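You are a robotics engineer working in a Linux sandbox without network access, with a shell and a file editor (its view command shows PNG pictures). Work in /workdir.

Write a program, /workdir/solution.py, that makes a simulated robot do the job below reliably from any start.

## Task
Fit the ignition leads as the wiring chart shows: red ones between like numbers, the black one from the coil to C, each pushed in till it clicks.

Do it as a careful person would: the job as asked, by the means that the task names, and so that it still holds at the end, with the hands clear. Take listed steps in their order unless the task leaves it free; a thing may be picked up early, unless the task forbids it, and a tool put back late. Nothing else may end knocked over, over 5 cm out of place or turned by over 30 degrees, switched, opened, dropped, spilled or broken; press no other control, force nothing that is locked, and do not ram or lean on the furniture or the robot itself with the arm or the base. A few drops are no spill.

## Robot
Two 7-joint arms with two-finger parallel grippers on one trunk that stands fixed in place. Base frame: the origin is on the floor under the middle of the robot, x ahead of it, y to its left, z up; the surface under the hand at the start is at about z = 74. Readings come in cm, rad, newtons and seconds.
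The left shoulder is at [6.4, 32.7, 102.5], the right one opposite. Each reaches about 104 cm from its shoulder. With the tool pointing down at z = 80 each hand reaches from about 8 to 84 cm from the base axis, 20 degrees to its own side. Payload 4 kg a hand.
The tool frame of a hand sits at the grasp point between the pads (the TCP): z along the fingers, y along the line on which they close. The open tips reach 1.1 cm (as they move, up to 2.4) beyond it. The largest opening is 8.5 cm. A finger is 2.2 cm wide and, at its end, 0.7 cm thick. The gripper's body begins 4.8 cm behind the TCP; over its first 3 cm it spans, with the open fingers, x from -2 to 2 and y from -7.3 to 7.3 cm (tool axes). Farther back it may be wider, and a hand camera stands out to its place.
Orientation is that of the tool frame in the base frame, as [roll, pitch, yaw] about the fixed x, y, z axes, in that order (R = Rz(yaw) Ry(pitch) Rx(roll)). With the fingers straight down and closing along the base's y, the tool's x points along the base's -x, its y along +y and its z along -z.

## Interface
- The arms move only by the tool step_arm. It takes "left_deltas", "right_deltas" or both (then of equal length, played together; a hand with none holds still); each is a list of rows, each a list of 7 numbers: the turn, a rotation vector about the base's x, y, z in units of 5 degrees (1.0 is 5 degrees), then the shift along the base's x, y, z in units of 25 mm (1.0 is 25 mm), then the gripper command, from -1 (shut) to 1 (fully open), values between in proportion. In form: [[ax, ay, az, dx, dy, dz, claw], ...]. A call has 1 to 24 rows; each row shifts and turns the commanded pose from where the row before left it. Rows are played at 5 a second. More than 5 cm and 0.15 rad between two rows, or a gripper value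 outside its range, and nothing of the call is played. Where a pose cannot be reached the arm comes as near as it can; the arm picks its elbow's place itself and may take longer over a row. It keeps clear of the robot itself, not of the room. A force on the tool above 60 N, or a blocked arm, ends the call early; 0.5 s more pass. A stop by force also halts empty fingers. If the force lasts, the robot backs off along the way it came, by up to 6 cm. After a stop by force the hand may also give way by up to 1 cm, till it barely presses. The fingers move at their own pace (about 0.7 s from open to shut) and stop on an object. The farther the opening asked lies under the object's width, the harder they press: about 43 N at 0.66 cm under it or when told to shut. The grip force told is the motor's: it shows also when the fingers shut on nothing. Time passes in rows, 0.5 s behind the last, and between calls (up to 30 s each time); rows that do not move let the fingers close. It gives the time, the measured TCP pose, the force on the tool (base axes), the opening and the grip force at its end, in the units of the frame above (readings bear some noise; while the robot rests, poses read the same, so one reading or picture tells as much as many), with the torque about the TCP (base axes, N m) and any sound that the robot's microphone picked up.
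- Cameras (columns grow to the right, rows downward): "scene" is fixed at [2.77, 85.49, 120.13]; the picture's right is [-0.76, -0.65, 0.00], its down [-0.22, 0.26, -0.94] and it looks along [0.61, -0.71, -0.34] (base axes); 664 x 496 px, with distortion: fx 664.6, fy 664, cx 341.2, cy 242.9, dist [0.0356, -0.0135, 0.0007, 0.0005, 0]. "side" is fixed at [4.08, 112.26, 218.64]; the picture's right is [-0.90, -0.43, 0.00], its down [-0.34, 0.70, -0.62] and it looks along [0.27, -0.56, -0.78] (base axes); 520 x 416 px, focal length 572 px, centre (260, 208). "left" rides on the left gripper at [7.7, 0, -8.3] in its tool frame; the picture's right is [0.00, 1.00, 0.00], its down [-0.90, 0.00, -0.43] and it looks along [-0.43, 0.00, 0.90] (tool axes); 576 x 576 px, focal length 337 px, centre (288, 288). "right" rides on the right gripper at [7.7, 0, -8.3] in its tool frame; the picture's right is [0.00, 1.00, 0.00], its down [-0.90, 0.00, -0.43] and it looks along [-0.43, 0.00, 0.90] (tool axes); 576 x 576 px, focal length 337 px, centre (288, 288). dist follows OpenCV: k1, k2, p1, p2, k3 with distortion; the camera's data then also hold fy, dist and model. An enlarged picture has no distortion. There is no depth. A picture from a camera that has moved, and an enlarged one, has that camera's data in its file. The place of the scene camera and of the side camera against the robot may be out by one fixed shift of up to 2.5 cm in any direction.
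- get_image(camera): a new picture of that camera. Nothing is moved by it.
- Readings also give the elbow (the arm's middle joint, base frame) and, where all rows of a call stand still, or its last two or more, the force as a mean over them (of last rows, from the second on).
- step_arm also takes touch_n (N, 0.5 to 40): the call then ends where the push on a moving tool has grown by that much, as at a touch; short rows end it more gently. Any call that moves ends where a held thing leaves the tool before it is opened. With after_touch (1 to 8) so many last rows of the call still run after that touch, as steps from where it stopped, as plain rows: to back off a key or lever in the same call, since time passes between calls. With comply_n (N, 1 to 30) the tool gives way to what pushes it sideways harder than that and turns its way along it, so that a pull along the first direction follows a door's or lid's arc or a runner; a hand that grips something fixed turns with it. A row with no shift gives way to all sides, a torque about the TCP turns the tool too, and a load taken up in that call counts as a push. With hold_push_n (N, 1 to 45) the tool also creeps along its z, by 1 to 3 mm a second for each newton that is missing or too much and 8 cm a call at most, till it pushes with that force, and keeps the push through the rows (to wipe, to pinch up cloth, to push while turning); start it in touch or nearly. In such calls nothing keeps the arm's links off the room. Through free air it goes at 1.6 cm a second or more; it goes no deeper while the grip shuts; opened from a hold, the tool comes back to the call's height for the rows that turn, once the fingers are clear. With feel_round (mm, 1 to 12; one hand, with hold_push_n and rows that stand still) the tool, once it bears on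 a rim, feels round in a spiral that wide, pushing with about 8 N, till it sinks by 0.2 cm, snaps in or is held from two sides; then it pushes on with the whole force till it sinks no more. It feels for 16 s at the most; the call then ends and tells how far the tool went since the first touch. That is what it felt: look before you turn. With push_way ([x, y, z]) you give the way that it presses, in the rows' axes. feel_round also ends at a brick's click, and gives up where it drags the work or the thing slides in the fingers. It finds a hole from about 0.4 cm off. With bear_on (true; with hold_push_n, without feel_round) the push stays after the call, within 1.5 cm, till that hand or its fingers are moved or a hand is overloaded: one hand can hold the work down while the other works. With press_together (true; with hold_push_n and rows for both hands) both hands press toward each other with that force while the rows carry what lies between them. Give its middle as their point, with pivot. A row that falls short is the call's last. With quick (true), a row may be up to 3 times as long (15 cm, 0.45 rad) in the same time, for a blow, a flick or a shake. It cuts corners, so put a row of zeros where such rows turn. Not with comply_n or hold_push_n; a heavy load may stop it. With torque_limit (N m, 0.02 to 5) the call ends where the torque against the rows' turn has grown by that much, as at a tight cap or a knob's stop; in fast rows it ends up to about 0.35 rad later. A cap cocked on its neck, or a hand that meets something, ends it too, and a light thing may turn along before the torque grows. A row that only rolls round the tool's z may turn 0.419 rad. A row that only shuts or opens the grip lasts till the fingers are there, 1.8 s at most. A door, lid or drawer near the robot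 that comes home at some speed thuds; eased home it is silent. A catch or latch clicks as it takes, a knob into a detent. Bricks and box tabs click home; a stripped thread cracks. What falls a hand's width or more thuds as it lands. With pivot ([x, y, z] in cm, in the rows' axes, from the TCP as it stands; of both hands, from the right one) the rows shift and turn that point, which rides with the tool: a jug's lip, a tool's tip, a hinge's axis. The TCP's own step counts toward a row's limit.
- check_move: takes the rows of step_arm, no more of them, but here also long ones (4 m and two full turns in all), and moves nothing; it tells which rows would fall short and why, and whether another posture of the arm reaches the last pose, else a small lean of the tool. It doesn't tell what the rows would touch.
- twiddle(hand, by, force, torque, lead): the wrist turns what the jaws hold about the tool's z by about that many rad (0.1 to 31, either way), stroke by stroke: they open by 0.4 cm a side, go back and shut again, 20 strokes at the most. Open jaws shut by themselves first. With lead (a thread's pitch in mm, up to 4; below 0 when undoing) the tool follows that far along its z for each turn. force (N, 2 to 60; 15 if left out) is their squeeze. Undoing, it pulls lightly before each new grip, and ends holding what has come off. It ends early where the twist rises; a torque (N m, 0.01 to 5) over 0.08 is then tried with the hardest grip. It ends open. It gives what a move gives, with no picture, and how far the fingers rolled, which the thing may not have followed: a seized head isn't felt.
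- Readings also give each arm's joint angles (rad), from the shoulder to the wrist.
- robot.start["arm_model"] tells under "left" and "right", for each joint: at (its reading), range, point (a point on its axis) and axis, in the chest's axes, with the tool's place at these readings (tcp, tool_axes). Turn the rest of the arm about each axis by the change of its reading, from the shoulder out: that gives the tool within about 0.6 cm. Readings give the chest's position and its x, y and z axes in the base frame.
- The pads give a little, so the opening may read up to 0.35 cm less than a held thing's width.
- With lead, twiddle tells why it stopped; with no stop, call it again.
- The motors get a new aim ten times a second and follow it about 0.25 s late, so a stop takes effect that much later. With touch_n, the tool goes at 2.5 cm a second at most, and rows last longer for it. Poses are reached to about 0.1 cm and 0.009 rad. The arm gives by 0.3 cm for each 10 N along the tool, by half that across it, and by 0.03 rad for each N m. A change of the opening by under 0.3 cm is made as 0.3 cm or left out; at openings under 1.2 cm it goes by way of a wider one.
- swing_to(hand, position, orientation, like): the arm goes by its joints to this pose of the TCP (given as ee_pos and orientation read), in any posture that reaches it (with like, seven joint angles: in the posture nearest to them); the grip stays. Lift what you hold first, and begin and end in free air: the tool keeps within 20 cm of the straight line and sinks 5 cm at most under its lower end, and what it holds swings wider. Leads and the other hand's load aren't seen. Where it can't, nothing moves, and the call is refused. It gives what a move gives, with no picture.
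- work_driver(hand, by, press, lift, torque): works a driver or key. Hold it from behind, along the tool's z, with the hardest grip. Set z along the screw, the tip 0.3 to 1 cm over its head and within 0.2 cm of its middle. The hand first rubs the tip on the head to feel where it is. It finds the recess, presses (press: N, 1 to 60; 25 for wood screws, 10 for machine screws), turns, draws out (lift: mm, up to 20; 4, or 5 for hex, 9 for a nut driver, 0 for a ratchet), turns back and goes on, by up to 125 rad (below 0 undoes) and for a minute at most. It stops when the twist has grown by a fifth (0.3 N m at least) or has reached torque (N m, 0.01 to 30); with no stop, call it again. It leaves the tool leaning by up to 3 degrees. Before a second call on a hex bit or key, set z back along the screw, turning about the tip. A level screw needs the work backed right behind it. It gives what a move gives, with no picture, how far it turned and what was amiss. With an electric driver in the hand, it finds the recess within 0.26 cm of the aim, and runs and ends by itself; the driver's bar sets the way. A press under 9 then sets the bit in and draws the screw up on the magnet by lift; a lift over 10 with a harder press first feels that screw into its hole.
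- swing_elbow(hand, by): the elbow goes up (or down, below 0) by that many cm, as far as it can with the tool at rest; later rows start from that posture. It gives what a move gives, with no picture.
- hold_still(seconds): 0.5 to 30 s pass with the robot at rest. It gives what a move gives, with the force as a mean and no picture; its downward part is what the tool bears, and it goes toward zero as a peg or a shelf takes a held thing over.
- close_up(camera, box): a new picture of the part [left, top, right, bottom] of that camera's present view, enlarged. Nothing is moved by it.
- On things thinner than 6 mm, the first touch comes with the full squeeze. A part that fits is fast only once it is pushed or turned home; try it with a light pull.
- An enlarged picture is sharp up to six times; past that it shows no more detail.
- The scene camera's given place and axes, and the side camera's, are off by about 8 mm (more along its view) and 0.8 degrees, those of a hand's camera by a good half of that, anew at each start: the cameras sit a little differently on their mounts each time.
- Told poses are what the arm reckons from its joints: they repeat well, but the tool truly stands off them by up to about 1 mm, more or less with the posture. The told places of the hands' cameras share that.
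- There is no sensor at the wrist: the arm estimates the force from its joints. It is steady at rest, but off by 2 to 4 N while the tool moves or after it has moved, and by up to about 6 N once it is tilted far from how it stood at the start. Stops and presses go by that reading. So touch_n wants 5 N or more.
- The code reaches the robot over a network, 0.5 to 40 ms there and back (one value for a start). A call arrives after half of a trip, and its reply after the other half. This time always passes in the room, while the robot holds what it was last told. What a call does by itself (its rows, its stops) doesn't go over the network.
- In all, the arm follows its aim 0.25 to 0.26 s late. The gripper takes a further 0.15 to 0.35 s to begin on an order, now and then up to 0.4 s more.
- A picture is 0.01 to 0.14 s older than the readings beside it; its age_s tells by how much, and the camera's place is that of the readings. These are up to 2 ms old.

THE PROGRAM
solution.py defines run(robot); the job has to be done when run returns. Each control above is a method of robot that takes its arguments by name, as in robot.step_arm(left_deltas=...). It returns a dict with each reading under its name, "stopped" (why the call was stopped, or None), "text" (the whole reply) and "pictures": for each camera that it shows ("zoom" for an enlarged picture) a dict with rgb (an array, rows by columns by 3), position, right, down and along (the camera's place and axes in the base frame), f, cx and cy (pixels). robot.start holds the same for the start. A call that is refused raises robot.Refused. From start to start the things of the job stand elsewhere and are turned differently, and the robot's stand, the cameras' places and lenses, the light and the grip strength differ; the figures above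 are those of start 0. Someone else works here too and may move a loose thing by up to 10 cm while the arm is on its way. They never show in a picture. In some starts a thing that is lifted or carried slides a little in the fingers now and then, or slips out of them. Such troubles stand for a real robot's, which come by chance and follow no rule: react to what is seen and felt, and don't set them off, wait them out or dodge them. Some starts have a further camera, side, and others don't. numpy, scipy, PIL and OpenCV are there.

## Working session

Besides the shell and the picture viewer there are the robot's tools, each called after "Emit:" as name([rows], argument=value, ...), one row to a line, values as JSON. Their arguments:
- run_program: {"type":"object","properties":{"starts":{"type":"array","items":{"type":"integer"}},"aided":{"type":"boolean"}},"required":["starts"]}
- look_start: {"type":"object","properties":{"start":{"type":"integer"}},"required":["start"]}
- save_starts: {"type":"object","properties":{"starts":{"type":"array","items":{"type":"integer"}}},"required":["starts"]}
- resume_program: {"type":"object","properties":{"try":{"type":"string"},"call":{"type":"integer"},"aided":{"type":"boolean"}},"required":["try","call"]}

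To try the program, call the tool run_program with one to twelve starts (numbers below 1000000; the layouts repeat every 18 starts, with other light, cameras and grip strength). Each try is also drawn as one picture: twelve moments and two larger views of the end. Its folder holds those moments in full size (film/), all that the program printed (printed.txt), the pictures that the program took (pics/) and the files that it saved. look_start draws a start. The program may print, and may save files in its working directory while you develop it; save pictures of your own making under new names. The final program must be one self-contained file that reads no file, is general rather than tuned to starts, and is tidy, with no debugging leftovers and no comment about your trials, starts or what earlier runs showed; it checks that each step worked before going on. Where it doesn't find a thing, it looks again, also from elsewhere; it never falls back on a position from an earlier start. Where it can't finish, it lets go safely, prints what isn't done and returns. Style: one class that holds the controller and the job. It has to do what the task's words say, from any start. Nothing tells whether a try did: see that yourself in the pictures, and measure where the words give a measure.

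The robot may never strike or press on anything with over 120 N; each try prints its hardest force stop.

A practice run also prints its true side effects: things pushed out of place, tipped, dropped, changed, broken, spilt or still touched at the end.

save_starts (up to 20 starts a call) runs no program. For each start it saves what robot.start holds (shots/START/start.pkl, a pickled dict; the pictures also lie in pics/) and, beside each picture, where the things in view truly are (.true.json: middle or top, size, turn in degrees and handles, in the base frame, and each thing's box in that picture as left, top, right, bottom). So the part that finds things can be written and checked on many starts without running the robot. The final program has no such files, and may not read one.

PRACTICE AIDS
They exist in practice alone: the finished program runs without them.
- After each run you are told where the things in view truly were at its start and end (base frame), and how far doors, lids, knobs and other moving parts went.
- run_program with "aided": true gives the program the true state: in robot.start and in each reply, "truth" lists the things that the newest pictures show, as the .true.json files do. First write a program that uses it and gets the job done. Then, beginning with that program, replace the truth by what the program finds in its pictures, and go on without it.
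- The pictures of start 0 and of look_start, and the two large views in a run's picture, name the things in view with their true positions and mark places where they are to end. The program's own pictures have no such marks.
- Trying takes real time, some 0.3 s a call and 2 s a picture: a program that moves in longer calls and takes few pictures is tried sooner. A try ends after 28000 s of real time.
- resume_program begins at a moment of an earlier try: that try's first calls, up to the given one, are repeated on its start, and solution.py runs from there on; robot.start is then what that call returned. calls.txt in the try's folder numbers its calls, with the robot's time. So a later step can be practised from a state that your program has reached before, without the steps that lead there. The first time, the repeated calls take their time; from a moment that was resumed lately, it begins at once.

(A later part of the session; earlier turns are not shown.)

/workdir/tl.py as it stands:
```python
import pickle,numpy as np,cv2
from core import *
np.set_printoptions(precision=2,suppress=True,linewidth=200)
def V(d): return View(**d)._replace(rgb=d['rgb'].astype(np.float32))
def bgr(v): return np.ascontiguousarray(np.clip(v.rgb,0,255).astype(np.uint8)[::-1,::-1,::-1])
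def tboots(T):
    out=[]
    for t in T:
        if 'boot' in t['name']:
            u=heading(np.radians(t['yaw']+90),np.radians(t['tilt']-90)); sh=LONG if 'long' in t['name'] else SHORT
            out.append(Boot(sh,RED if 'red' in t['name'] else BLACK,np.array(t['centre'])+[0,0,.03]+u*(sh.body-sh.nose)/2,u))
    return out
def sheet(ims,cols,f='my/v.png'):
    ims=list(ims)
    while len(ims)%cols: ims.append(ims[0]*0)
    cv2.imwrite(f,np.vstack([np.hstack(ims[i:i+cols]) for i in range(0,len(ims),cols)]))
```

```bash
    def fit_board(self, sights):
        """Fits the board's pose to the rays to its sockets, with each camera's turn about the pads."""
        pivot = np.array([1.1, 0, -1.1])
        cameras = {hand: remounted(self.camera[hand], self.mount[hand]) for hand in HANDS}

        def turned(guess):
            turns = dict(zip(HANDS, Rotation.from_rotvec(guess[4:].reshape(2, 3)).as_matrix()))
            return {hand: (pivot + turn @ (cameras[hand].eye - pivot), turn @ cameras[hand].axes)
                    for hand, turn in turns.items()}

        def residuals(guess):
            mounts, side = turned(guess), heading(guess[3] + np.pi / 2)
            misses = [unit((guess[:3] + socket.y * side - position) @ frame - mounts[hand][0]) @ mounts[hand][1] - ray
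                      for hand, (position, frame), socket, ray in sights]
            return np.r_[soften(np.ravel(misses) / 0.003), guess[4:] / 0.006,
                         3 * soften((guess[2] - BENCH - SOCKET_HEIGHT) / 0.1)]

        best = least_squares(residuals, np.r_[self.origin, yaw_of(self.axes[:, 0]), np.zeros(6)],
                             x_scale=[1] * 3 + [0.03] * 7).x
        self.origin, self.axes = best[:3], frame_along(heading(best[3]))
        for hand, (eye, axes) in turned(best).items():
            told = self.camera[hand]
            self.mount[hand] = np.r_[(eye - told.eye) @ told.axes, Rotation.from_matrix(told.axes.T @ axes).as_rotvec()]

    def read_labels(self, labels):
        """Pairs the sockets with like labels; the distributor's odd one is C. Tells if that is clear."""
        match = np.array([[label_match(labels[tower], labels[plug]) for plug in HEAD] for tower in DISTRIBUTOR])
        towers, plugs = linear_sum_assignment(-match)
        if match[towers, plugs].min() < 0.7:
            return False
        self.wiring = [(DISTRIBUTOR[i], HEAD[j]) for i, j in zip(towers, plugs)]
        self.wiring += [(COIL, tower) for i, tower in enumerate(DISTRIBUTOR) if i not in towers]
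        return True

    # ------------------------------------------------------------ finding the leads

    def colour_for(self, socket):
        return BLACK if any(COIL in pair and socket in pair for pair in self.wiring) else RED

    def plugged(self, socket):
        """A boot as it sits in the socket."""
        return Boot(socket.shape, self.colour_for(socket), self.at_board(0, socket.y), self.axes[:, 0])

    def loop_between(self, pair):
        """About where a lead runs once it is in these sockets."""
        start, end = (tail_of(self.plugged(socket)) for socket in pair)
        angle = np.linspace(0, np.pi, 120)[:, None]
        loops = [(start + end) / 2 + (start - end) / 2 * np.cos(angle) * (1 + 0.15 * np.sin(angle) ** 2)
                 - depth * np.sin(angle) * self.axes[:, 0] for depth in np.arange(6, 20, 0.25)]
        length = CABLE_LENGTH[self.colour_for(pair[0])]
        return min(loops, key=lambda loop: abs(norm(np.diff(loop, axis=0)).sum() + 1 - length))

    def survey(self, vantage):
        """Looks over the bench: which boots are still seated, and where the unfinished leads lie."""
        back, side, spread = ((17, -16, 17), (12, -4, 22), (23, -28, 20), (20, -8, 13), (10, -30, 14))[vantage % 5]
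        self.rise(HANDS, 13)
        self.opening = dict.fromkeys(HANDS, PICK_OPENING)
        goals = {hand: self.at_board(-back, side + spread * OUTWARD[hand], 34) for hand in HANDS}
        self.move_both({hand: (np.maximum(goal, [32, -np.inf, 0]), self.axes) for hand, goal in goals.items()}, 4.5)
        views = [self.balanced(hand, self.look_wide(hand)) for hand in HANDS]
        boots = self.loose_boots(views)
        self.leads = [lead for colour in (BLACK, RED) for lead in self.pair_up(views, boots, colour)]

    def loose_boots(self, views):
        """The boots that lie on the bench, the clearest first."""
        def on_bench(points):
            x, y, _ = self.in_board(points).T
            return (abs(x + 9) < 27) & ((x < 1) | (abs(y - BOARD_MIDDLE) > BOARD_HALF_LENGTH - 2))

        found = []
        for view in views:
            plugs = np.reshape([spine_of(self.plugged(socket))[1:5] for socket in self.seated], (-1, 3))
            plugs = on_level(view, project(view, plugs), self.rest_level())
            found += spot_boots(view, self.rest_level(),
                                lambda points: on_bench(points) & (cdist(points, plugs).min(1, initial=9) > 1.5))
        return [boot for score, boot in distinct(found) if score > 0.28]

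    def pair_up(self, views, boots, colour):
        """Follows the cables of one colour from boot to boot."""
        pairs = [pair for pair in self.wiring if self.colour_for(pair[0]) == colour]
        unfinished = [pair for pair in pairs if not self.seated.issuperset(pair)]
        supports = [cable_map(view, colour) for view in views]

        def cables(start, ends, slack):
            traced = [[(*each, view) for each in trace(view, support, start, ends, slack)]
                      for view, support in zip(views, supports)]
            return [min(options, key=lambda option: option[0]) for options in zip(*traced)]

        for pair in set(pairs) - set(unfinished):
            (cost, path, view), = cables(self.plugged(pair[0]), [self.plugged(pair[1])], 3)
            self.fitted_paths[pair] = self.loop_between(pair)
            if cost < 20:
                path = smooth(path)
                droop = np.cos(np.linspace(0, np.pi, len(path)))[:, None] ** 2
                self.fitted_paths[pair] = on_level(view, project(view, path), BENCH + 0.4 + 4.6 * droop)

        boots = [boot for boot in boots if boot.colour == colour]
        if colour == BLACK:
            wanted = sum(socket not in self.seated for pair in unfinished for socket in pair)
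            boots = sorted(boots[:wanted], key=lambda boot: -self.in_board(boot.at)[1])
        ends = [], []
        for i, side in enumerate(ends):
            for pair in unfinished:
                fitting = [k for k, boot in enumerate(boots) if boot.shape == pair[i].shape]
                if pair[i] in self.seated:
                    side.append((self.plugged(pair[i]), pair))
                elif fitting:
                    side.append((boots.pop(fitting[0]), None))
        if not all(ends):
            return []

        costs, options = np.full((len(ends[0]), len(ends[1])), 200.0), {}
        for i, (start, start_pair) in enumerate(ends[0]):
            traced = cables(start, [end for end, _ in ends[1]], 2.5 if start_pair else 1.8)
            for j, ((end, end_pair), (cost, path, view)) in enumerate(zip(ends[1], traced)):
                sure = len(unfinished) == 1
                if path is None or start_pair and end_pair or cost > 30 and not sure:
                    continue
                path = smooth(path)
                colours = sample(view.rgb, project(view, path))
                options[i, j] = Lead((start, end), start_pair or end_pair, path, colours[:, 0] - colours[:, 1])
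                known = any(norm(start.at - lead.boots[0].at) + norm(end.at - lead.boots[1].at) < 2.5
                            for lead in self.leads)
                costs[i, j] = cost + (0 if known else min(strain(start, end), 9))
        return [options[match] for match in zip(*linear_sum_assignment(costs)) if match in options]

    # ------------------------------------------------------------ planning

    def obstacles(self, lead):
        """The points of all other leads, and the plugged boots."""
        paths = [points_of(other) for other in self.leads if other is not lead] + list(self.fitted_paths.values())
        return np.concatenate(paths + [np.empty((0, 3))]), [self.plugged(socket) for socket in self.seated]

    def choose(self):
        """The next lead and its sockets: upper leads first, and so that none comes to cover another."""
        leads = self.leads
        pairs = [pair for pair in self.wiring if not self.seated.issuperset(pair)]
        under = np.array([[0 if lead is other else 10 * lies_under(lead, other) for other in leads] for lead in leads])
        cover, travel = np.zeros((2, len(pairs), len(leads)))
        for k, pair in enumerate(pairs):
            loop, plugs = self.loop_between(pair), [self.plugged(socket) for socket in pair]
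            for i, lead in enumerate(leads):
                cover[k, i] = (3 * sum(crowding(boot, loop, plugs) for boot in lead.boots)
                               + (cdist(loop[:, :2], lead.path[:, :2]).min() < 0.6))
                fits = lead.sockets == pair if lead.sockets or self.seated & set(pair) else \\
                    lead.boots[0].colour == plugs[0].colour
                travel[k, i] = sum(norm(boot.at - plug.at) ** 2 for boot, plug in zip(lead.boots, plugs)) / 2000 \\
                    if fits else 1e4

        def cost(plan):
            return (sum(travel[k, i] + 3 * turn * bool(leads[i].sockets) for turn, (i, k) in enumerate(plan))
                    + sum(under[i, j] + cover[k, j] for (i, k), (j, _) in combinations(plan, 2)))

        shares = [share for share in permutations(range(len(pairs)), len(leads))
                  if travel[share, range(len(leads))].max() < 1e4]
        i, k = min((plan for share in shares for plan in permutations(enumerate(share))), key=cost)[0]
        return leads[i], pairs[k]

    def free_spot(self, lead, end, near, partner, hands):
        """A place near a point to lay one end of the lead, where the hands can take it easily."""
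        cables, plugs = self.obstacles(lead)
        best, lowest = None, np.inf
        for x, y, yaw in grid(np.arange(-23, -6, 1.0), np.arange(-62, 34, 1.0), [-0.4, 0, 0.4]):
            at = self.at_board(x, y, BOOT_RADIUS - SOCKET_HEIGHT)
            aside = (at - partner) @ self.axes[:, 1] * (-1 if end else 1)
            span = norm(at - partner) - 0.65 * CABLE_LENGTH[lead.boots[end].colour]
            cost = norm(at - near) + abs(yaw) + 2 * max(0, 9 - aside) + 2 * max(0, span)
            if cost < lowest and all(self.reaches(hand, at, 3) for hand in hands):
                spot = lead.boots[end]._replace(at=at, way=self.axes @ heading(yaw))
                room = cdist(spine_of(spot)[:, :2], cables[:, :2]).min(initial=9)
                cost += 25 * crowding(spot, cables, plugs) + 5 * max(0, 3.5 - room)
                if cost < lowest:
                    best, lowest = spot, cost
        return best

    # ------------------------------------------------------------ handling boots

    def grip_pose(self, boot):
        """The hand's pose round a lying boot; one that points backward is taken the other way round."""
        way = boot.way if boot.way[0] > -0.2 else -boot.way
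        frame = frame_along(heading(yaw_of(way)))
        return boot.at - GRIP_BEHIND[boot.shape] * boot.way + GRIP_ABOVE * UP, frame

    def inspect(self, hand, boot):
        """The boot as two close views show it, or None if it is no longer about there."""
        views = []
        for offset in ([-1, 5 * OUTWARD[hand], 13], [0, 0, 8]):
            position, frame = self.grip_pose(boot)
            if not self.move(hand, position + frame @ offset, frame) and views:
                return None
            view = self.look_at(hand, boot.at - boot.way, 7.5)
            alike = [(score - 0.15 * norm(seen.at - boot.at), seen)
                     for score, seen in spot_boots(view, boot.at[2], lambda points: norm(points - boot.at) < 6)
                     if seen[:2] == boot[:2] and seen.way @ boot.way > 0.7 and norm(seen.at - boot.at) < 3.5]
            if not alike:
                return None
            boot = max(alike, key=lambda item: item[0])[1]
            views.append((view, boot))

        planes = [np.eye(3) - np.outer(ray, ray) for ray in (unit(seen.at - view.eye) for view, seen in views)]
        crossing = np.linalg.solve(sum(planes), sum(plane @ view.eye for plane, (view, _) in zip(planes, views)))
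        level = np.clip(crossing[2], self.rest_level(), self.rest_level() + 5)
        starts = [boot._replace(at=on_level(view, project(view, boot.at[None]), z)[0]) for z in (boot.at[2], level)]
        boot, quality = max((fit_boot([view for view, _ in views], start, [1, 1, 0.3, 0.3, 0.1]) for start in starts),
                            key=lambda fit: fit[1])
        return boot if quality > 0.3 else None

    def pick(self, hand, boot):
        """Takes the boot; tells whether the hand holds it."""
        self.opening[hand] = PICK_OPENING
        self.rise([hand], 11)
        boot = self.inspect(hand, boot)
        if boot is None:
            return False
        position, frame = self.grip_pose(boot)
        if position[2] < self.rest_level() + GRIP_ABOVE + 0.25:
            position[2] = self.rest_level() + GRIP_ABOVE
        if not self.move(hand, position + 2.8 * UP, frame, 1.5, touch_n=12):
            return False
        again, quality = fit_boot([self.look_at(hand, boot.at - boot.way, 5)], boot, [1, 1, 0.02, 0.3, 0.02])
        if quality < 0.3:
            return False
        position[:2] = self.grip_pose(again)[0][:2]
        self.move(hand, position, frame, 0.5, touch_n=9)
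        if norm(self.pose(hand)[0] - position) > 0.8:
            return False
        self.set_opening(hand, 0)
        if not 1.2 < self.state[hand + "_width"] < 2.5:
            self.set_opening(hand, PICK_OPENING)
            return False
        position, frame = self.pose(hand)
        self.held[hand] = again._replace(at=(again.at - position) @ frame * [1, 0, 1],
                                         way=unit(again.way @ frame * [1, 0, 1]))
        return True

    def let_go(self, hand, opening):
        self.held.pop(hand, None)
        self.set_opening(hand, opening)
        position, frame = self.pose(hand)
        self.move(hand, position + 3 * frame[:, 2], stride=1)
        self.rise([hand], 11)

    def carry(self, goals):
        """Lifts held boots and takes them level to these places, round the ends of the board."""
        self.rise(goals, CARRY_HEIGHT, 1.5)
        corners = {}
        for hand in goals:
            position, frame = self.pose(hand)
            ahead = self.in_board(position)[0] + 6
            if ahead > 1.5:
                corners[hand] = position - ahead * self.axes[:, 0], frame
        if corners:
            self.move_both(corners, 2)
        level = self.origin[2] + CARRY_HEIGHT
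        return self.move_both({hand: (np.r_[position[:2], level], frame)
                               for hand, (position, frame) in goals.items()}, 2)

    def lay_down(self, hand, spot):
        """Lays the held boot at the spot, turned as near to its way as the wrist allows."""
        backward = self.held[hand].way[0] < 0
        position, frame = self.grip_pose(spot)
        if backward:
            frame = frame_along(heading(1.7 * np.sign(yaw_of(self.pose(hand)[1][:, 0]) + 1e-6)))
        self.carry({hand: (position, frame)})
        if hand in self.held:
            self.move(hand, np.r_[self.pose(hand)[0][:2], position[2] + 0.05], stride=1, touch_n=12)
        self.let_go(hand, PICK_OPENING)

    def check_grip(self, hand, view):
        """Measures how the boot sits in the fingers; tells whether it can be pushed in like that."""
        view = seen_from(view, *self.pose(hand))
        boot = self.held[hand]

        def visible(points):
            return (abs(points[:, 1]) < 0.68) | (points[:, 0] < -1.5)

        best, quality = fit_boot([view], boot, [0.3, 0.03, 0.06, 0.01, 0.1], visible)
        if quality < 0.7:
            shade = cv2.GaussianBlur(np.log(view.rgb + 30), (0, 0), 1.5)
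            shifts = grid(np.arange(-1.5, 1.5, 0.08), [0], np.arange(-0.8, 0.9, 0.16))
            starts = []
            for pitch in np.radians(np.arange(-30, 31, 5)):
                way = heading(0, pitch)
                turned = boot._replace(at=GRIP_BEHIND[boot.shape] * way - GRIP_ABOVE * UP, way=way)
                points, normals = outline(view, turned)
                points = placed(turned, points)
                pixels, normals = project(view, points[visible(points)] + shifts[:, None]), normals[visible(points)]
                steps = norm(sample(shade, pixels + 4 * normals) - sample(shade, pixels - 4 * normals))
                scores = np.minimum(steps, 0.5).mean(1)
                starts.append((scores.max(), turned._replace(at=turned.at + shifts[np.argmax(scores)])))
            slid = fit_boot([view], max(starts, key=lambda start: start[0])[1], [1, 0.03, 1, 0.01, 0.5], visible)
            if slid[1] > quality + 0.05:
                best, quality = slid
        self.held[hand] = best
        return quality > 0.4 and -0.4 < best.way[2] < 0.17 and 1.2 < best.at[0] < best.shape.body - 0.6 \\
            and best.at[2] - best.at[0] * best.way[2] > -2.25

    def aim(self, hand, tip):
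        """The hand's pose that has the held boot's tip at this point, pointing into the board."""
        boot = self.held[hand]
        pitch = np.arcsin(boot.way[2])
        frame = self.axes @ frame_along(heading(0, np.clip(pitch, -0.025, 0.025) - pitch))
        return tip - frame @ tip_of(boot), frame

    def line_up(self, hand, socket):
        """Brings the held boot in front of the socket; gives the mouth as seen from there, or None."""
        ahead, hole = self.axes[:, 0], self.at_board(0, socket.y)
        for _ in range(3):
            position, frame = self.aim(hand, hole - 2 * ahead)
            if not self.move(hand, position, frame, 1, touch_n=15) or hand not in self.held:
                return None
            view = self.look_at(hand, position + frame @ [0.9, 0, -GRIP_ABOVE], 4.8)
            if not self.check_grip(hand, view):
                return None
            wanted, turned = self.aim(hand, hole - 2 * ahead)
            if norm(wanted - position) < 0.5 and abs(turned - frame).max() < 0.05:
                seen, clarity = find_hole(view, hole, self.axes[:, 1], socket.shape.hole_radius, (0.6, 0.8))
                if clarity < 0.6:
                    return hole
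                ray = unit(seen - view.eye)
                return view.eye + ray * ((hole - view.eye) @ ray)
        return None

    def push(self, hand, hole):
        """Pushes the boot in, giving way to side forces, till it clicks; tells whether it did."""
        ahead, boot = self.axes[:, 0], self.held[hand]
        start, resting = self.pose(hand)[0], self.force(hand)
        ordered = np.zeros(3)
        self.clicked = False
        for _ in range(30):
            position, frame = self.pose(hand)
            depth = (position + frame @ tip_of(boot) - hole) @ ahead
            force = self.force(hand) - resting
            limit = HARDEST_PUSH if depth > 0.55 else 24
            if self.clicked or hand not in self.held or -force @ ahead > limit or (position - hole) @ ahead > -1.0:
                break
            step = 0.25 * ahead + 0.012 * (force - (force @ ahead) * ahead)
            self.play({hand: [self.row(hand, step)]})
            ordered += step
            if self.state["stopped"]:
                return self.clicked
        self.play({hand: [self.row(hand, (self.pose(hand)[0] - start - ordered) / 2)] * 2})
        return self.clicked

    def plug(self, hand, socket):
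        """Puts the held boot into the socket and lets go; tells whether it is seated."""
        ahead = self.axes[:, 0]
        if hand not in self.held:
            return False
        self.make_room(hand, self.at_board(0, socket.y))
        self.carry({hand: self.aim(hand, self.at_board(-2, socket.y))})
        for correction in (0, 0.22, -0.22):
            hole = self.line_up(hand, socket) if hand in self.held else None
            if hole is None:
                break
            for gap in (0.7, 0.2):
                if hand in self.held:
                    self.move(hand, *self.aim(hand, hole - gap * ahead + correction * UP), 0.5)
            if hand in self.held and self.push(hand, hole):
                self.seated.add(socket)
                self.let_go(hand, RELEASE_OPENING)
                return True
            self.move(hand, self.pose(hand)[0] - 2.2 * ahead, stride=0.4)
        self.rise([hand], CARRY_HEIGHT, 1.5)
        return False

    # ------------------------------------------------------------ the job

    def hand_for(self, socket):
        hand = "right" if socket.part == "head" else "left"
        return hand if self.reaches(hand, self.at_board(-1.5, socket.y), -1.5) else OTHER[hand]

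    def take(self, hand, boot):
        self.make_room(hand, boot.at)
        return self.pick(hand, boot)

    def shift(self, lead, end, taker):
        """Moves one end of the lead to where the hand that is to plug it can take it well."""
        boot = lead.boots[end]
        hand = taker if self.reaches(taker, self.grip_pose(boot)[0]) else OTHER[taker]
        spot = self.free_spot(lead, end, boot.at, lead.boots[1 - end].at, {hand, taker})
        if spot is not None and self.take(hand, boot):
            self.lay_down(hand, spot)

    def take_both(self, lead):
        """Takes a boot in each hand; the first draws its end aside to make room for the second."""
        boots = dict(zip(HANDS, lead.boots))
        first = "left" if (lead.boots[0].way + lead.boots[1].way) @ self.axes[:, 1] > 0 else "right"
        second = OTHER[first]
        if not self.take(first, boots[first]):
            return
        position, frame = self.pose(first)
        x, y, _ = (position - self.grip_pose(boots[second])[0]) @ self.axes
        missing = np.sqrt(max(HANDS_APART ** 2 - x ** 2, 14 ** 2)) - y * OUTWARD[first]
        self.rise([first], 4.5 if missing > 0 else 0, 1.2)
        if missing > 0:
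            back = np.clip(self.in_board(position)[0] + 6, 0, 2)
            self.move(first, self.pose(first)[0] + self.axes @ [-back, missing * OUTWARD[first], 0], frame, 1.5)
        if first in self.held and not self.pick(second, boots[second]):
            self.rise([second], 13)

    def fit(self, lead, pair):
        """Does the next step with this lead: lays an end better, or plugs one end or both."""
        ends = [end for end in (0, 1) if pair[end] not in self.seated]
        hands = [self.hand_for(socket) for socket in pair]
        for end in ends:
            boot = lead.boots[end]
            if boot.way[0] < -0.1 or not self.reaches(hands[end], self.grip_pose(boot)[0]):
                self.shift(lead, end, hands[end])
                return

        if len(ends) == 2 and tuple(hands) == HANDS and (lead.boots[0].at - lead.boots[1].at) @ self.axes[:, 1] > 2:
            self.take_both(lead)
        else:
            ends = [max(ends, key=lambda end: norm(self.plugged(pair[end]).at - lead.boots[1 - end].at))]
            self.take(hands[ends[0]], lead.boots[ends[0]])

        ends = [end for end in ends if hands[end] in self.held]
        if len(ends) == 2:
            middle, half = (pair[0].y + pair[1].y) / 2, max(pair[0].y - pair[1].y, HANDS_APART) / 2
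            self.carry({hand: self.aim(hand, self.at_board(-2, middle + half * OUTWARD[hand])) for hand in HANDS})
        for end in ends:
            self.plug(hands[end], pair[end])
        for end in ends:
            hand = hands[end]
            if hand in self.held:
                partner = lead.boots[1 - end] if len(ends) == 1 else self.plugged(pair[1 - end])
                spot = self.free_spot(lead, end, self.at_board(-8, pair[end].y), partner.at, {hand})
                self.make_room(hand, spot.at)
                self.lay_down(hand, spot)

    def unfinished(self):
        return [socket for pair in self.wiring for socket in pair if socket not in self.seated]

    def withdraw(self):
        """Sets down whatever is still held, and takes the hands clear."""
        for hand in list(self.held):
            self.move(hand, np.r_[self.pose(hand)[0][:2], self.rest_level() + GRIP_ABOVE], stride=1, touch_n=8)
            self.let_go(hand, PICK_OPENING)
        if self.origin is not None:
            self.rise(HANDS, 22)

    def run(self):
        try:
            self.find_board()
            self.measure_sockets()
            vantage = 0
            for _ in range(30):
                self.survey(vantage)
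                wanted = sum(not self.seated.issuperset(pair) for pair in self.wiring)
                if not wanted:
                    break
                if len(self.leads) == wanted or self.leads and vantage >= 2:
                    self.fit(*self.choose())
                    vantage = 0
                else:
                    vantage += 1
        except (RuntimeError, self.robot.Refused) as trouble:
            print("Stopped:", trouble)
        self.withdraw()
        if not self.wiring:
            print("Not done: no lead is fitted.")
        for socket in self.unfinished():
            print(f"Not done: no boot is seated in the {socket.part} socket at y = {socket.y:+.0f} cm on the board.")


def run(robot):
    LeadFitter(robot).run()
'''
open('core.py','w').write(s)
E
rm core_a.py
cat > tail.py <<'E'


import pickle,traceback,time,functools
np.set_printoptions(precision=2,suppress=True,linewidth=250)
LOG=open('log.txt','w'); DEV={'n':0,'truth':[]}
def log(*a): print(*a,file=LOG,flush=True)
def pk(v): return dict(v._replace(rgb=np.clip(v.rgb,0,255).astype(np.uint8))._asdict())
def bs(b):
    if b is None: return 'None'
    return f"{'L' if b.shape==LONG else 'S' if b.colour==RED else 'K'}{b.at} y{np.degrees(yaw_of(b.way)):.0f} p{np.degrees(np.arcsin(b.way[2])):.0f}"
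def tboots(T):
    out=[]
    for t in T:
        if 'boot' in t['name']:
            u=heading(np.radians(t['yaw']+90),np.radians(t['tilt']-90)); sh=LONG if 'long' in t['name'] else SHORT
            out.append(Boot(sh,RED if 'red' in t['name'] else BLACK,np.array(t['centre'])+u*(sh.body-sh.nose)/2,u))
    return out
def tnear(p):
    T=tboots(DEV['truth']); return min(T,key=lambda t:norm(t.at-p)) if T else None
def nm(s): return s.part[0]+'%d'%abs(round(s.y))
class Spy:
    def __init__(s,r): s.r=r; s.start=r.start; s.Refused=r.Refused
    def __getattr__(s,k):
        def f(**kw):
            o=getattr(s.r,k)(**kw); DEV['n']+=1
            if 'truth' in o and k!='step_arm': DEV['truth']=o['truth']
            if k in('step_arm','swing_to'):
                x=[l[:150] for l in o['text'].split('\n') if l and not l.startswith(('left_','right_','chest','t:')) and 'joints allow' not in l and 'snap' not in l and 'no touch' not in l]
                if x or o['stopped']: log('      !',DEV['n'],o['t'],x or o['stopped'],[(h,o[h+'_ee_pos'],o[h+'_contact_force'],o[h+'_width']) for h in HANDS if h+'_deltas' in kw])
            return o
        return f
_fit=fit_boot
def fit_boot(*a,**k):
    r=_fit(*a,**k); DEV.setdefault('q',[]).append(round(float(r[1]),2)); return r
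def qs(): q=DEV.get('q'); DEV['q']=[]; return q
class Dev(LeadFitter):
    def at(s): return f"[{DEV['n']} t{s.state['t']:.0f}]"
    def measure_sockets(s):
        o=s.origin; super().measure_sockets(); log('board',o,s.origin,'%.2f'%np.degrees(yaw_of(s.axes[:,0])),[nm(a)+nm(b) for a,b in s.wiring],[s.mount[h]*[1,1,1,57,57,57] for h in HANDS])
    def loose_boots(s,views):
        s.views=views; s.boots=super().loose_boots(views); return s.boots
    def survey(s,v):
        super().survey(v); T=tboots(DEV['truth'])
        log(s.at(),'survey',v,'boots',len(s.boots),'leads',len(s.leads),'seated',len(s.seated))
        pickle.dump(dict(views=[pk(v) for v in s.views],origin=s.origin,axes=s.axes,seated=[k.y for k in s.seated],truth=DEV['truth']),open(f"s{DEV['n']:04d}.pkl",'wb'))
        c=s.at_board(-14,-16,-4.6); im=np.hstack([laid_flat(v,v.rgb,c,-s.axes[:,1],-s.axes[:,0],52,.1)[290:750,k*520:k*520+520] for k,v in enumerate(s.views)])
        im=np.clip(im[...,::-1],0,255).astype(np.uint8).copy(); f=lambda P:np.round(((c-P)@s.axes)[:,1::-1]/.1+520).astype(np.int32)
        for i,l in enumerate(s.leads): cv2.polylines(im,[f(points_of(l))],False,[(255,255,255),(0,255,0),(255,0,0),(0,255,255),(255,255,0)][i],1)
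        for p in s.fitted_paths.values(): cv2.polylines(im,[f(p)],False,(255,0,255),1)
        for b in s.boots: cv2.circle(im,tuple(f(b.at[None])[0].tolist()),3,(0,255,0),-1)
        cv2.putText(im,str(DEV['n']),(5,25),0,.8,(0,255,0),2); cv2.imwrite(f"s{DEV['n']:04d}.jpg",im)
    def fit(s,l,p,*a):
        log(s.at(),'fit',nm(p[0]),nm(p[1]),bs(l.boots[0]),bs(l.boots[1]),'crowd',np.array([crowding(b,*s.obstacles(l)) for b in l.boots]),'under %.1f'%sum(lies_under(l,o) for o in s.leads if o is not l)); return super().fit(l,p,*a)
    def pick(s,h,b,*a):
        qs(); r=super().pick(h,b,*a); log('  ',s.at(),'pick',h,'OK' if r else 'FAILED',bs(getattr(s,'insp',None)),qs(),'w',s.state[h+'_width'],s.state[h+'_grasp_force'],'z',s.pose(h)[0][2],'true',bs(tnear(b.at))); return r
    def inspect(s,h,b): s.insp=super().inspect(h,b); return s.insp
    def lay_down(s,h,spot,*a): log('  ',s.at(),'LAY',h,bs(spot)); return super().lay_down(h,spot,*a)
    def check_grip(s,h,v):
        qs(); b0=s.held[h]; r=super().check_grip(h,v); p,F=s.pose(h); t=tnear(p)
        log('    ',s.at(),'grip','ok' if r else 'BAD',bs(b0),'->',bs(s.held[h]),qs(),'true',t and bs(t._replace(at=(t.at-p)@F,way=t.way@F))); return r
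    def push(s,h,hole,*a):
        s.tr=[]; s.ph=(h,hole,s.held[h]); r=super().push(h,hole,*a); s.ph=None
        log('    ',s.at(),'push','ok' if r else 'MISSED','hole',s.in_board(hole),'maxF %.0f'%max(-x[1][0] for x in s.tr),'end',s.tr[-1][0],s.tr[-1][1],' '.join('%.1f:%.0f'%(x[0][0],-x[1][0]) for x in s.tr)); return r
    ph=None
    def play(s,*a,**k):
        r=super().play(*a,**k)
        if s.ph: h,hole,b=s.ph; p,F=s.pose(h); s.tr.append((p+F@tip_of(b)-hole,s.force(h)))
        return r
def run(robot):
    d=Dev(Spy(robot))
    try: d.run()
    except Exception: log(traceback.format_exc()); print('CRASH')
    log(d.at(),'END seated',len(d.seated))
E
cat > mk.sh <<'E'
cd /workdir; cat core.py tail.py > solution.py; python3 -m pyflakes core.py 2>/dev/null; python3 -c "import ast;ast.parse(open('solution.py').read())"
E
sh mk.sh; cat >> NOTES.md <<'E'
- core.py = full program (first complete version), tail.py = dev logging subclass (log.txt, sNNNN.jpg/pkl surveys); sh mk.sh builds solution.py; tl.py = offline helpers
E
```

```text
(no output)
```

Emit:
run_program(starts=[7], aided=true)

```text
start 7: the program ran to its end; ended at 722 s after 698 calls; force stops 0; side effects: none; picture: runs/011_start7/film.png
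truly, at the start (base frame, cm): coil lead middle [47.8, 26.2, 74.4]; short black lead boot middle [56.0, 33.2, 74.8], turned -81.0 degrees; short black lead boot middle [57.8, 22.1, 74.8], turned -81.0 degrees; plug lead middle [40.1, 8.8, 74.4]; short red lead boot middle [51.1, 15.5, 74.8], turned -83.0 degrees; long red lead boot middle [52.0, 4.4, 74.8], turned -83.0 degrees; plug lead middle [48.5, 6.0, 74.6]; short red lead boot middle [60.6, 10.4, 74.8], turned -94.0 degrees; long red lead boot middle [59.4, -0.6, 74.8], turned -94.0 degrees; plug lead middle [40.3, -14.6, 74.6]; short red lead boot middle [50.0, -6.5, 74.8], turned -75.0 degrees; long red lead boot middle [52.8, -16.8, 74.8], turned -73.0 degrees; plug lead middle [47.3, -18.2, 74.4]; short red lead boot middle [58.8, -12.5, 74.8], turned -88.0 degrees; long red lead boot middle [58.8, -23.7, 74.8], turned -88.0 degrees
truly, at the end (base frame, cm): coil lead middle [54.4, 27.1, 78.1]; short black lead boot middle [63.6, 32.5, 79.0], turned -90.0 degrees; short black lead boot middle [63.6, 21.8, 79.0], turned -90.0 degrees; plug lead middle [52.5, 10.5, 77.1]; short red lead boot middle [63.6, 18.8, 79.0], turned -90.0 degrees; long red lead boot middle [63.2, 1.5, 79.0], turned -90.0 degrees; plug lead middle [52.2, 2.8, 77.2]; short red lead boot middle [63.6, 9.8, 79.0], turned -90.0 degrees; long red lead boot middle [63.1, -4.5, 79.0], turned -90.0 degrees; plug lead middle [54.5, -1.6, 78.3]; short red lead boot middle [63.6, 12.8, 79.0], turned -89.0 degrees; long red lead boot middle [63.2, -16.4, 79.0], turned -92.0 degrees; plug lead middle [52.0, -6.9, 76.5]; short red lead boot middle [61.4, -10.8, 74.8], turned -138.0 degrees; long red lead boot middle [63.2, -10.5, 79.0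], turned -90.0 degrees; wiring chart middle [92.5, -0.6, 87.3], turned -92.0 degrees
Not done: no boot is seated in the distributor socket at y = -6 cm on the board.
```

```bash
cd /workdir && cut -c1-250 runs/011_start7/log.txt | grep -v 'ran to their end\|touch_n' | head -75; ls runs/011_start7/*.jpg | head -12
```

```text
board [64.72 21.83 79.  ] [64.5 21.8 79. ] 0.03 ['d3h20', 'd6h32', 'd9h38', 'd12h26', 'c11d0'] [array([-0.07, -0.  , -0.34, -0.05,  0.07, -0.07]), array([-0.04, -0.16, -0.32, -0.11,  0.05,  0.21])]
[26 t40] survey 0 boots 12 leads 5 seated 0
[26 t40] fit c11 d0 K[56.79 33.16 74.85] y7 p0 K[58.59 22.36 74.85] y7 p0 crowd [0. 0.] under 0.0
   [34 t53] pick left OK K[58.94 22.21 74.21] y10 p2 [0.92, 0.92, 0.73] w 1.56 30.8 z 76.74 true K[58.64 22.23 74.8 ] y9 p0
     [38 t58] grip BAD K[ 1.4  -0.   -2.52] y-0 p3 -> K[ 1.46 -0.02 -2.51] y0 p6 [0.84] true K[ 1.01  0.03 -1.94] y1 p-0
   [39 t59] LAY left K[56.5  21.79 74.85] y0 p0
[54 t71] survey 0 boots 12 leads 5 seated 0
[54 t71] fit c11 d0 K[56.4  33.2  74.85] y0 p0 K[56.   21.8  74.85] y0 p0 crowd [0. 0.] under 0.0
   [62 t84] pick left OK K[56.12 21.8  74.7 ] y0 p-1 [0.9, 0.9, 0.9] w 1.56 31.0 z 76.66 true K[56.05 21.8  74.8 ] y0 p0
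     [66 t90] grip ok K[ 1.49 -0.   -1.96] y-0 p-0 -> K[ 1.5   0.01 -1.96] y0 p0 [0.98] true K[ 1.43 -0.04 -1.84] y-1 p-0
     [80 t101] push ok hole [-0.02  0.04 -0.02] maxF 24 end [ 1.38  0.   -0.08] [ 0.  -0.2 -3.4] 0.0:1 0.2:1 0.3:4 0.4:7 0.5:10 0.8:10 0.8:14 0.9:18 0.9:22 1.0:24 1.4:22 1.4:-0
[93 t108] survey 0 boots 11 leads 5 seated 1
[93 t108] fit c11 d0 K[57.64 36.2  74.85] y30 p0 K[64.5 21.8 79. ] y0 p0 crowd [0. 1.] under 0.0
   [101 t122] pick left OK K[57.62 36.11 74.91] y29 p-2 [0.7, 0.7, 0.91] w 1.67 30.8 z 76.78 true K[57.54 36.11 74.8 ] y29 p0
     [105 t128] grip ok K[ 1.51  0.   -1.89] y0 p-2 -> K[ 1.57  0.02 -1.93] y0 p-1 [1.0] true K[ 1.57  0.02 -1.94] y-0 p0
     [118 t139] push ok hole [-0.04 10.75 -0.05] maxF 22 end [ 1.31  0.02 -0.02] [-3.1  0.1 -0.5] 0.0:1 0.2:2 0.3:5 0.4:9 0.7:7 0.8:12 0.8:16 0.9:20 0.9:22 1.3:18 1.3:3
[131 t146] survey 0 boots 10 leads 4 seated 2
[131 t146] fit d12 h26 S[61.59 10.24 74.85] y-8 p0 L[60.82 -0.84 74.85] y-8 p0 crowd [0. 0.] under 0.0
   [140 t160] pick right OK L[60.74 -0.6  74.73] y-4 p1 [0.87, 0.94, 0.95] w 1.56 31.1 z 76.71 true L[60.7  -0.69 74.8 ] y-4 p0
   [150 t174] pick left OK S[61.4  10.76 74.86] y18 p-1 [0.87, 0.87, 0.89] w 1.67 31.1 z 76.75 true S[61.41 10.76 74.8 ] y18 p0
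     [157 t182] grip ok S[ 1.49  0.   -1.9 ] y0 p-0 -> S[ 1.47 -0.01 -1.94] y0 p1 [1.0] true S[ 1.48  0.01 -1.86] y-0 p1
     [169 t192] push ok hole [ -0.03 -11.98  -0.04] maxF 17 end [ 1.35 -0.01 -0.02] [-2.5  0.3 -0.7] 0.1:0 0.2:2 0.4:5 0.5:9 0.7:8 0.7:11 0.8:14 0.9:17 1.3:15 1.3:2
     [177 t201] grip ok L[ 1.84 -0.   -2.  ] y-0 p1 -> L[ 1.83  0.01 -1.97] y0 p1 [0.99] true L[ 1.71  0.02 -1.98] y0 p-0
     [191 t213] push ok hole [  0.   -26.23   0.  ] maxF 12 end [ 2.    0.   -0.02] [ 0.4 -0.2 -2.4] -0.0:1 0.3:2 0.5:0 0.7:4 0.8:5 1.1:4 1.4:5 1.4:8 1.5:9 1.6:12 2.0:9 2.0:-0
[204 t220] survey 0 boots 8 leads 3 seated 4
[204 t220] fit d3 h20 S[51.99 15.56 74.85] y7 p0 L[53.42  4.84 74.85] y7 p0 crowd [0.   0.03] under 0.0
   [212 t232] pick left OK S[51.96 15.58 74.74] y6 p-2 [0.78, 0.78, 0.93] w 1.56 30.9 z 76.64 true S[51.94 15.6  74.8 ] y7 p0
   [222 t247] pick right OK L[53.31  4.08 74.89] y-15 p-1 [0.91, 0.91, 0.93] w 1.67 31.0 z 76.68 true L[53.26  3.96 74.8 ] y-15 p0
     [227 t254] grip ok S[ 1.52  0.   -1.91] y0 p-1 -> S[ 1.59 -0.01 -1.91] y0 p0 [1.0] true S[ 1.46 -0.05 -1.8 ] y0 p-0
     [240 t264] push ok hole [-0.03 -2.99 -0.03] maxF 20 end [ 1.43  0.03 -0.03] [-2.6  0.2 -3. ] 0.1:1 0.3:1 0.4:5 0.4:8 0.8:8 0.8:10 0.9:14 0.9:17 1.0:20 1.4:17 1.4:3
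     [248 t274] grip ok L[ 1.98  0.   -1.81] y0 p0 -> L[ 1.97  0.01 -1.85] y0 p0 [1.0] true L[ 1.95  0.03 -1.87] y0 p-0
     [267 t289] push ok hole [ -0.01 -20.25  -0.02] maxF 33 end [ 2.02  0.02 -0.04] [-0.1  1.5  0.6] 0.0:0 0.3:0 0.5:2 0.6:6 0.6:10 0.7:12 0.8:14 1.3:8 1.4:11 1.4:15 1.5:19 1.5:21 1.6:25 1.6:30 1.6:33 2.1:30 2.0:0
[280 t296] survey 0 boots 6 leads 2 seated 6
[280 t296] fit d9 h38 S[50.96 -6.09 74.85] y15 p0 L[ 54.18 -16.32  74.85] y15 p0 crowd [0.01 0.  ] under 0.0
   [289 t311] pick left OK S[50.96 -6.28 74.64] y15 p-0 [0.97, 0.97, 0.95] w 1.56 30.9 z 76.62 true S[50.82 -6.28 74.8 ] y15 p0
   [299 t326] pick right OK L[ 54.09 -16.71  74.94] y-6 p-2 [0.84, 0.85, 0.77] w 1.67 30.8 z 76.65 true L[ 54.09 -16.74  74.85] y-6 p-2
     [304 t334] grip ok S[ 1.51 -0.   -1.98] y-0 p1 -> S[ 1.51  0.01 -1.95] y-0 p1 [0.98] true S[ 1.44  0.01 -1.78] y-0 p0
     [318 t345] push ok hole [-0.03 -8.97 -0.04] maxF 25 end [ 1.43 -0.   -0.1 ] [-3.5 -1.5  0.3] 0.0:1 0.2:2 0.4:5 0.5:8 0.5:10 0.8:10 0.8:14 0.9:18 0.9:21 1.0:25 1.4:23 1.4:4
     [324 t352] grip ok L[ 1.92 -0.   -1.73] y0 p-3 -> L[ 1.97  0.01 -1.8 ] y-0 p-1 [0.99] true L[ 1.92 -0.06 -1.81] y0 p-1
     [343 t367] push ok hole [  0.   -38.22   0.  ] maxF 33 end [ 2.04 -0.   -0.11] [-5.   0.4 -1.8] -0.0:2 0.2:1 0.5:2 0.6:4 0.7:7 1.1:3 1.3:6 1.4:9 1.4:12 1.5:16 1.5:21 1.5:24 1.6:28 1.7:27 1.8:30 2.0:33 2.0:5
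[356 t375] survey 0 boots 4 leads 1 seated 8
[356 t375] fit d6 h32 S[ 60.   -12.2   74.85] y0 p0 L[ 60.24 -23.6   74.85] y0 p0 crowd [1.34 0.  ] under 0.0
   [364 t388] pick right OK L[ 60.13 -23.57  74.79] y2 p0 [0.88, 0.89, 0.94] w 1.56 30.6 z 76.64 true L[ 60.1  -23.65  74.8 ] y2 p0
      ! 373 402.5 ["stopped in row 6 (left hand): the force on the tool changed by as much as was asked; the commanded pose now lies on the row's line, as far along as th"] [('left', [58.26, -12.64, 77.5], [-0.5, 2.1, -0.5], 2.72)]
   [373 t402] pick left FAILED S[ 59.63 -12.01  74.74] y23 p0 [0.91, 0.91, 0.65] w 2.72 0.0 z 77.5 true S[ 59.58 -11.97  74.8 ] y23 p0
     [380 t413] grip ok L[ 1.89 -0.   -1.88] y-0 p0 -> L[ 1.78  0.05 -1.89] y0 p0 [0.96] true L[ 1.8   0.04 -1.83] y-0 p0
     [394 t424] push ok hole [ -0.02 -32.23  -0.02] maxF 15 end [ 1.97  0.02 -0.01] [-2.4  2.8 -2.1] -0.0:1 0.2:4 0.5:2 0.6:4 0.7:7 1.0:4 1.3:4 1.4:8 1.4:11 1.5:15 2.0:11 2.0:2
[407 t431] survey 0 boots 3 leads 1 seated 9
[407 t431] fit d6 h32 S[ 62.05 -11.45  74.85] y-45 p0 L[ 64.52 -10.4   79.  ] y0 p0 crowd [1. 1.] under 0.0
   [410 t441] pick left FAILED None [] w 2.75 0.0 z 89.86 true S[ 61.97 -11.43  74.8 ] y-48 p0
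[420 t445] survey 0 boots 3 leads 1 seated 9
[420 t445] fit d6 h32 S[ 62.05 -11.45  74.85] y-45 p0 L[ 64.52 -10.4   79.  ] y0 p0 crowd [1. 1.] under 0.0
   [423 t454] pick left FAILED None [] w 2.75 0.0 z 89.79 true S[ 61.97 -11.43  74.8 ] y-48 p0
[433 t459] survey 0 boots 3 leads 1 seated 9
[433 t459] fit d6 h32 S[ 62.05 -11.45  74.85] y-45 p0 L[ 64.52 -10.4   79.  ] y0 p0 crowd [1. 1.] under 0.0
   [436 t466] pick left FAILED None [] w 2.75 0.1 z 89.75 true S[ 61.97 -11.43  74.8 ] y-48 p0
[446 t470] survey 0 boots 3 leads 1 seated 9
[446 t470] fit d6 h32 S[ 62.05 -11.45  74.85] y-45 p0 L[ 64.52 -10.4   79.  ] y0 p0 crowd [1. 1.] under 0.0
   [449 t478] pick left FAILED None [] w 2.75 0.0 z 89.74 true S[ 61.97 -11.43  74.8 ] y-48 p0
[459 t481] survey 0 boots 3 leads 1 seated 9
[459 t481] fit d6 h32 S[ 62.05 -11.45  74.85] y-45 p0 L[ 64.52 -10.4   79.  ] y0 p0 crowd [1. 1.] under 0.0
   [462 t490] pick left FAILED None [] w 2.75 0.0 z 89.65 true S[ 61.97 -11.43  74.8 ] y-48 p0
[472 t494] survey 0 boots 3 leads 1 seated 9
[472 t494] fit d6 h32 S[ 62.05 -11.45  74.85] y-45 p0 L[ 64.52 -10.4   79.  ] y0 p0 crowd [1. 1.] under 0.0
   [475 t504] pick left FAILED None [] w 2.75 0.1 z 89.8 true S[ 61.97 -11.43  74.8 ] y-48 p0
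[485 t508] survey 0 boots 3 leads 1 seated 9
[485 t508] fit d6 h32 S[ 62.05 -11.45  74.85] y-45 p0 L[ 64.52 -10.4   79.  ] y0 p0 crowd [1. 1.] under 0.0
   [488 t516] pick left FAILED None [] w 2.75 0.1 z 89.6 true S[ 61.97 -11.43  74.8 ] y-48 p0
[498 t520] survey 0 boots 3 leads 1 seated 9
[498 t520] fit d6 h32 S[ 62.05 -11.45  74.85] y-45 p0 L[ 64.52 -10.4   79.  ] y0 p0 crowd [1. 1.] under 0.0
   [501 t529] pick left FAILED None [] w 2.75 0.0 z 89.67 true S[ 61.97 -11.43  74.8 ] y-48 p0
[511 t533] survey 0 boots 3 leads 1 seated 9
[511 t533] fit d6 h32 S[ 62.05 -11.45  74.85] y-45 p0 L[ 64.52 -10.4   79.  ] y0 p0 crowd [1. 1.] under 0.0
   [514 t542] pick left FAILED None [] w 2.75 0.1 z 89.76 true S[ 61.97 -11.43  74.8 ] y-48 p0
[524 t546] survey 0 boots 3 leads 1 seated 9
runs/011_start7/s0026.jpg
runs/011_start7/s0054.jpg
runs/011_start7/s0093.jpg
runs/011_start7/s0131.jpg
runs/011_start7/s0204.jpg
runs/011_start7/s0280.jpg
runs/011_start7/s0356.jpg
runs/011_start7/s0407.jpg
runs/011_start7/s0420.jpg
runs/011_start7/s0433.jpg
runs/011_start7/s0446.jpg
runs/011_start7/s0459.jpg
```

```bash
cd /workdir && cat > sv.py <<'E'
import sys,glob,cv2,numpy as np
from tl import sheet
d=glob.glob('runs/'+sys.argv[1])[0]; fs=sorted(glob.glob(d+'/s*.jpg')); idx=[int(i) for i in sys.argv[2:]] or range(min(len(fs),6))
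sheet([cv2.resize(cv2.imread(fs[i]),None,fx=.62,fy=.62,interpolation=cv2.INTER_AREA) for i in idx],2)
E
python3 sv.py 011_start7 3 4 5 6 7 0
```

```text
(no output)
```

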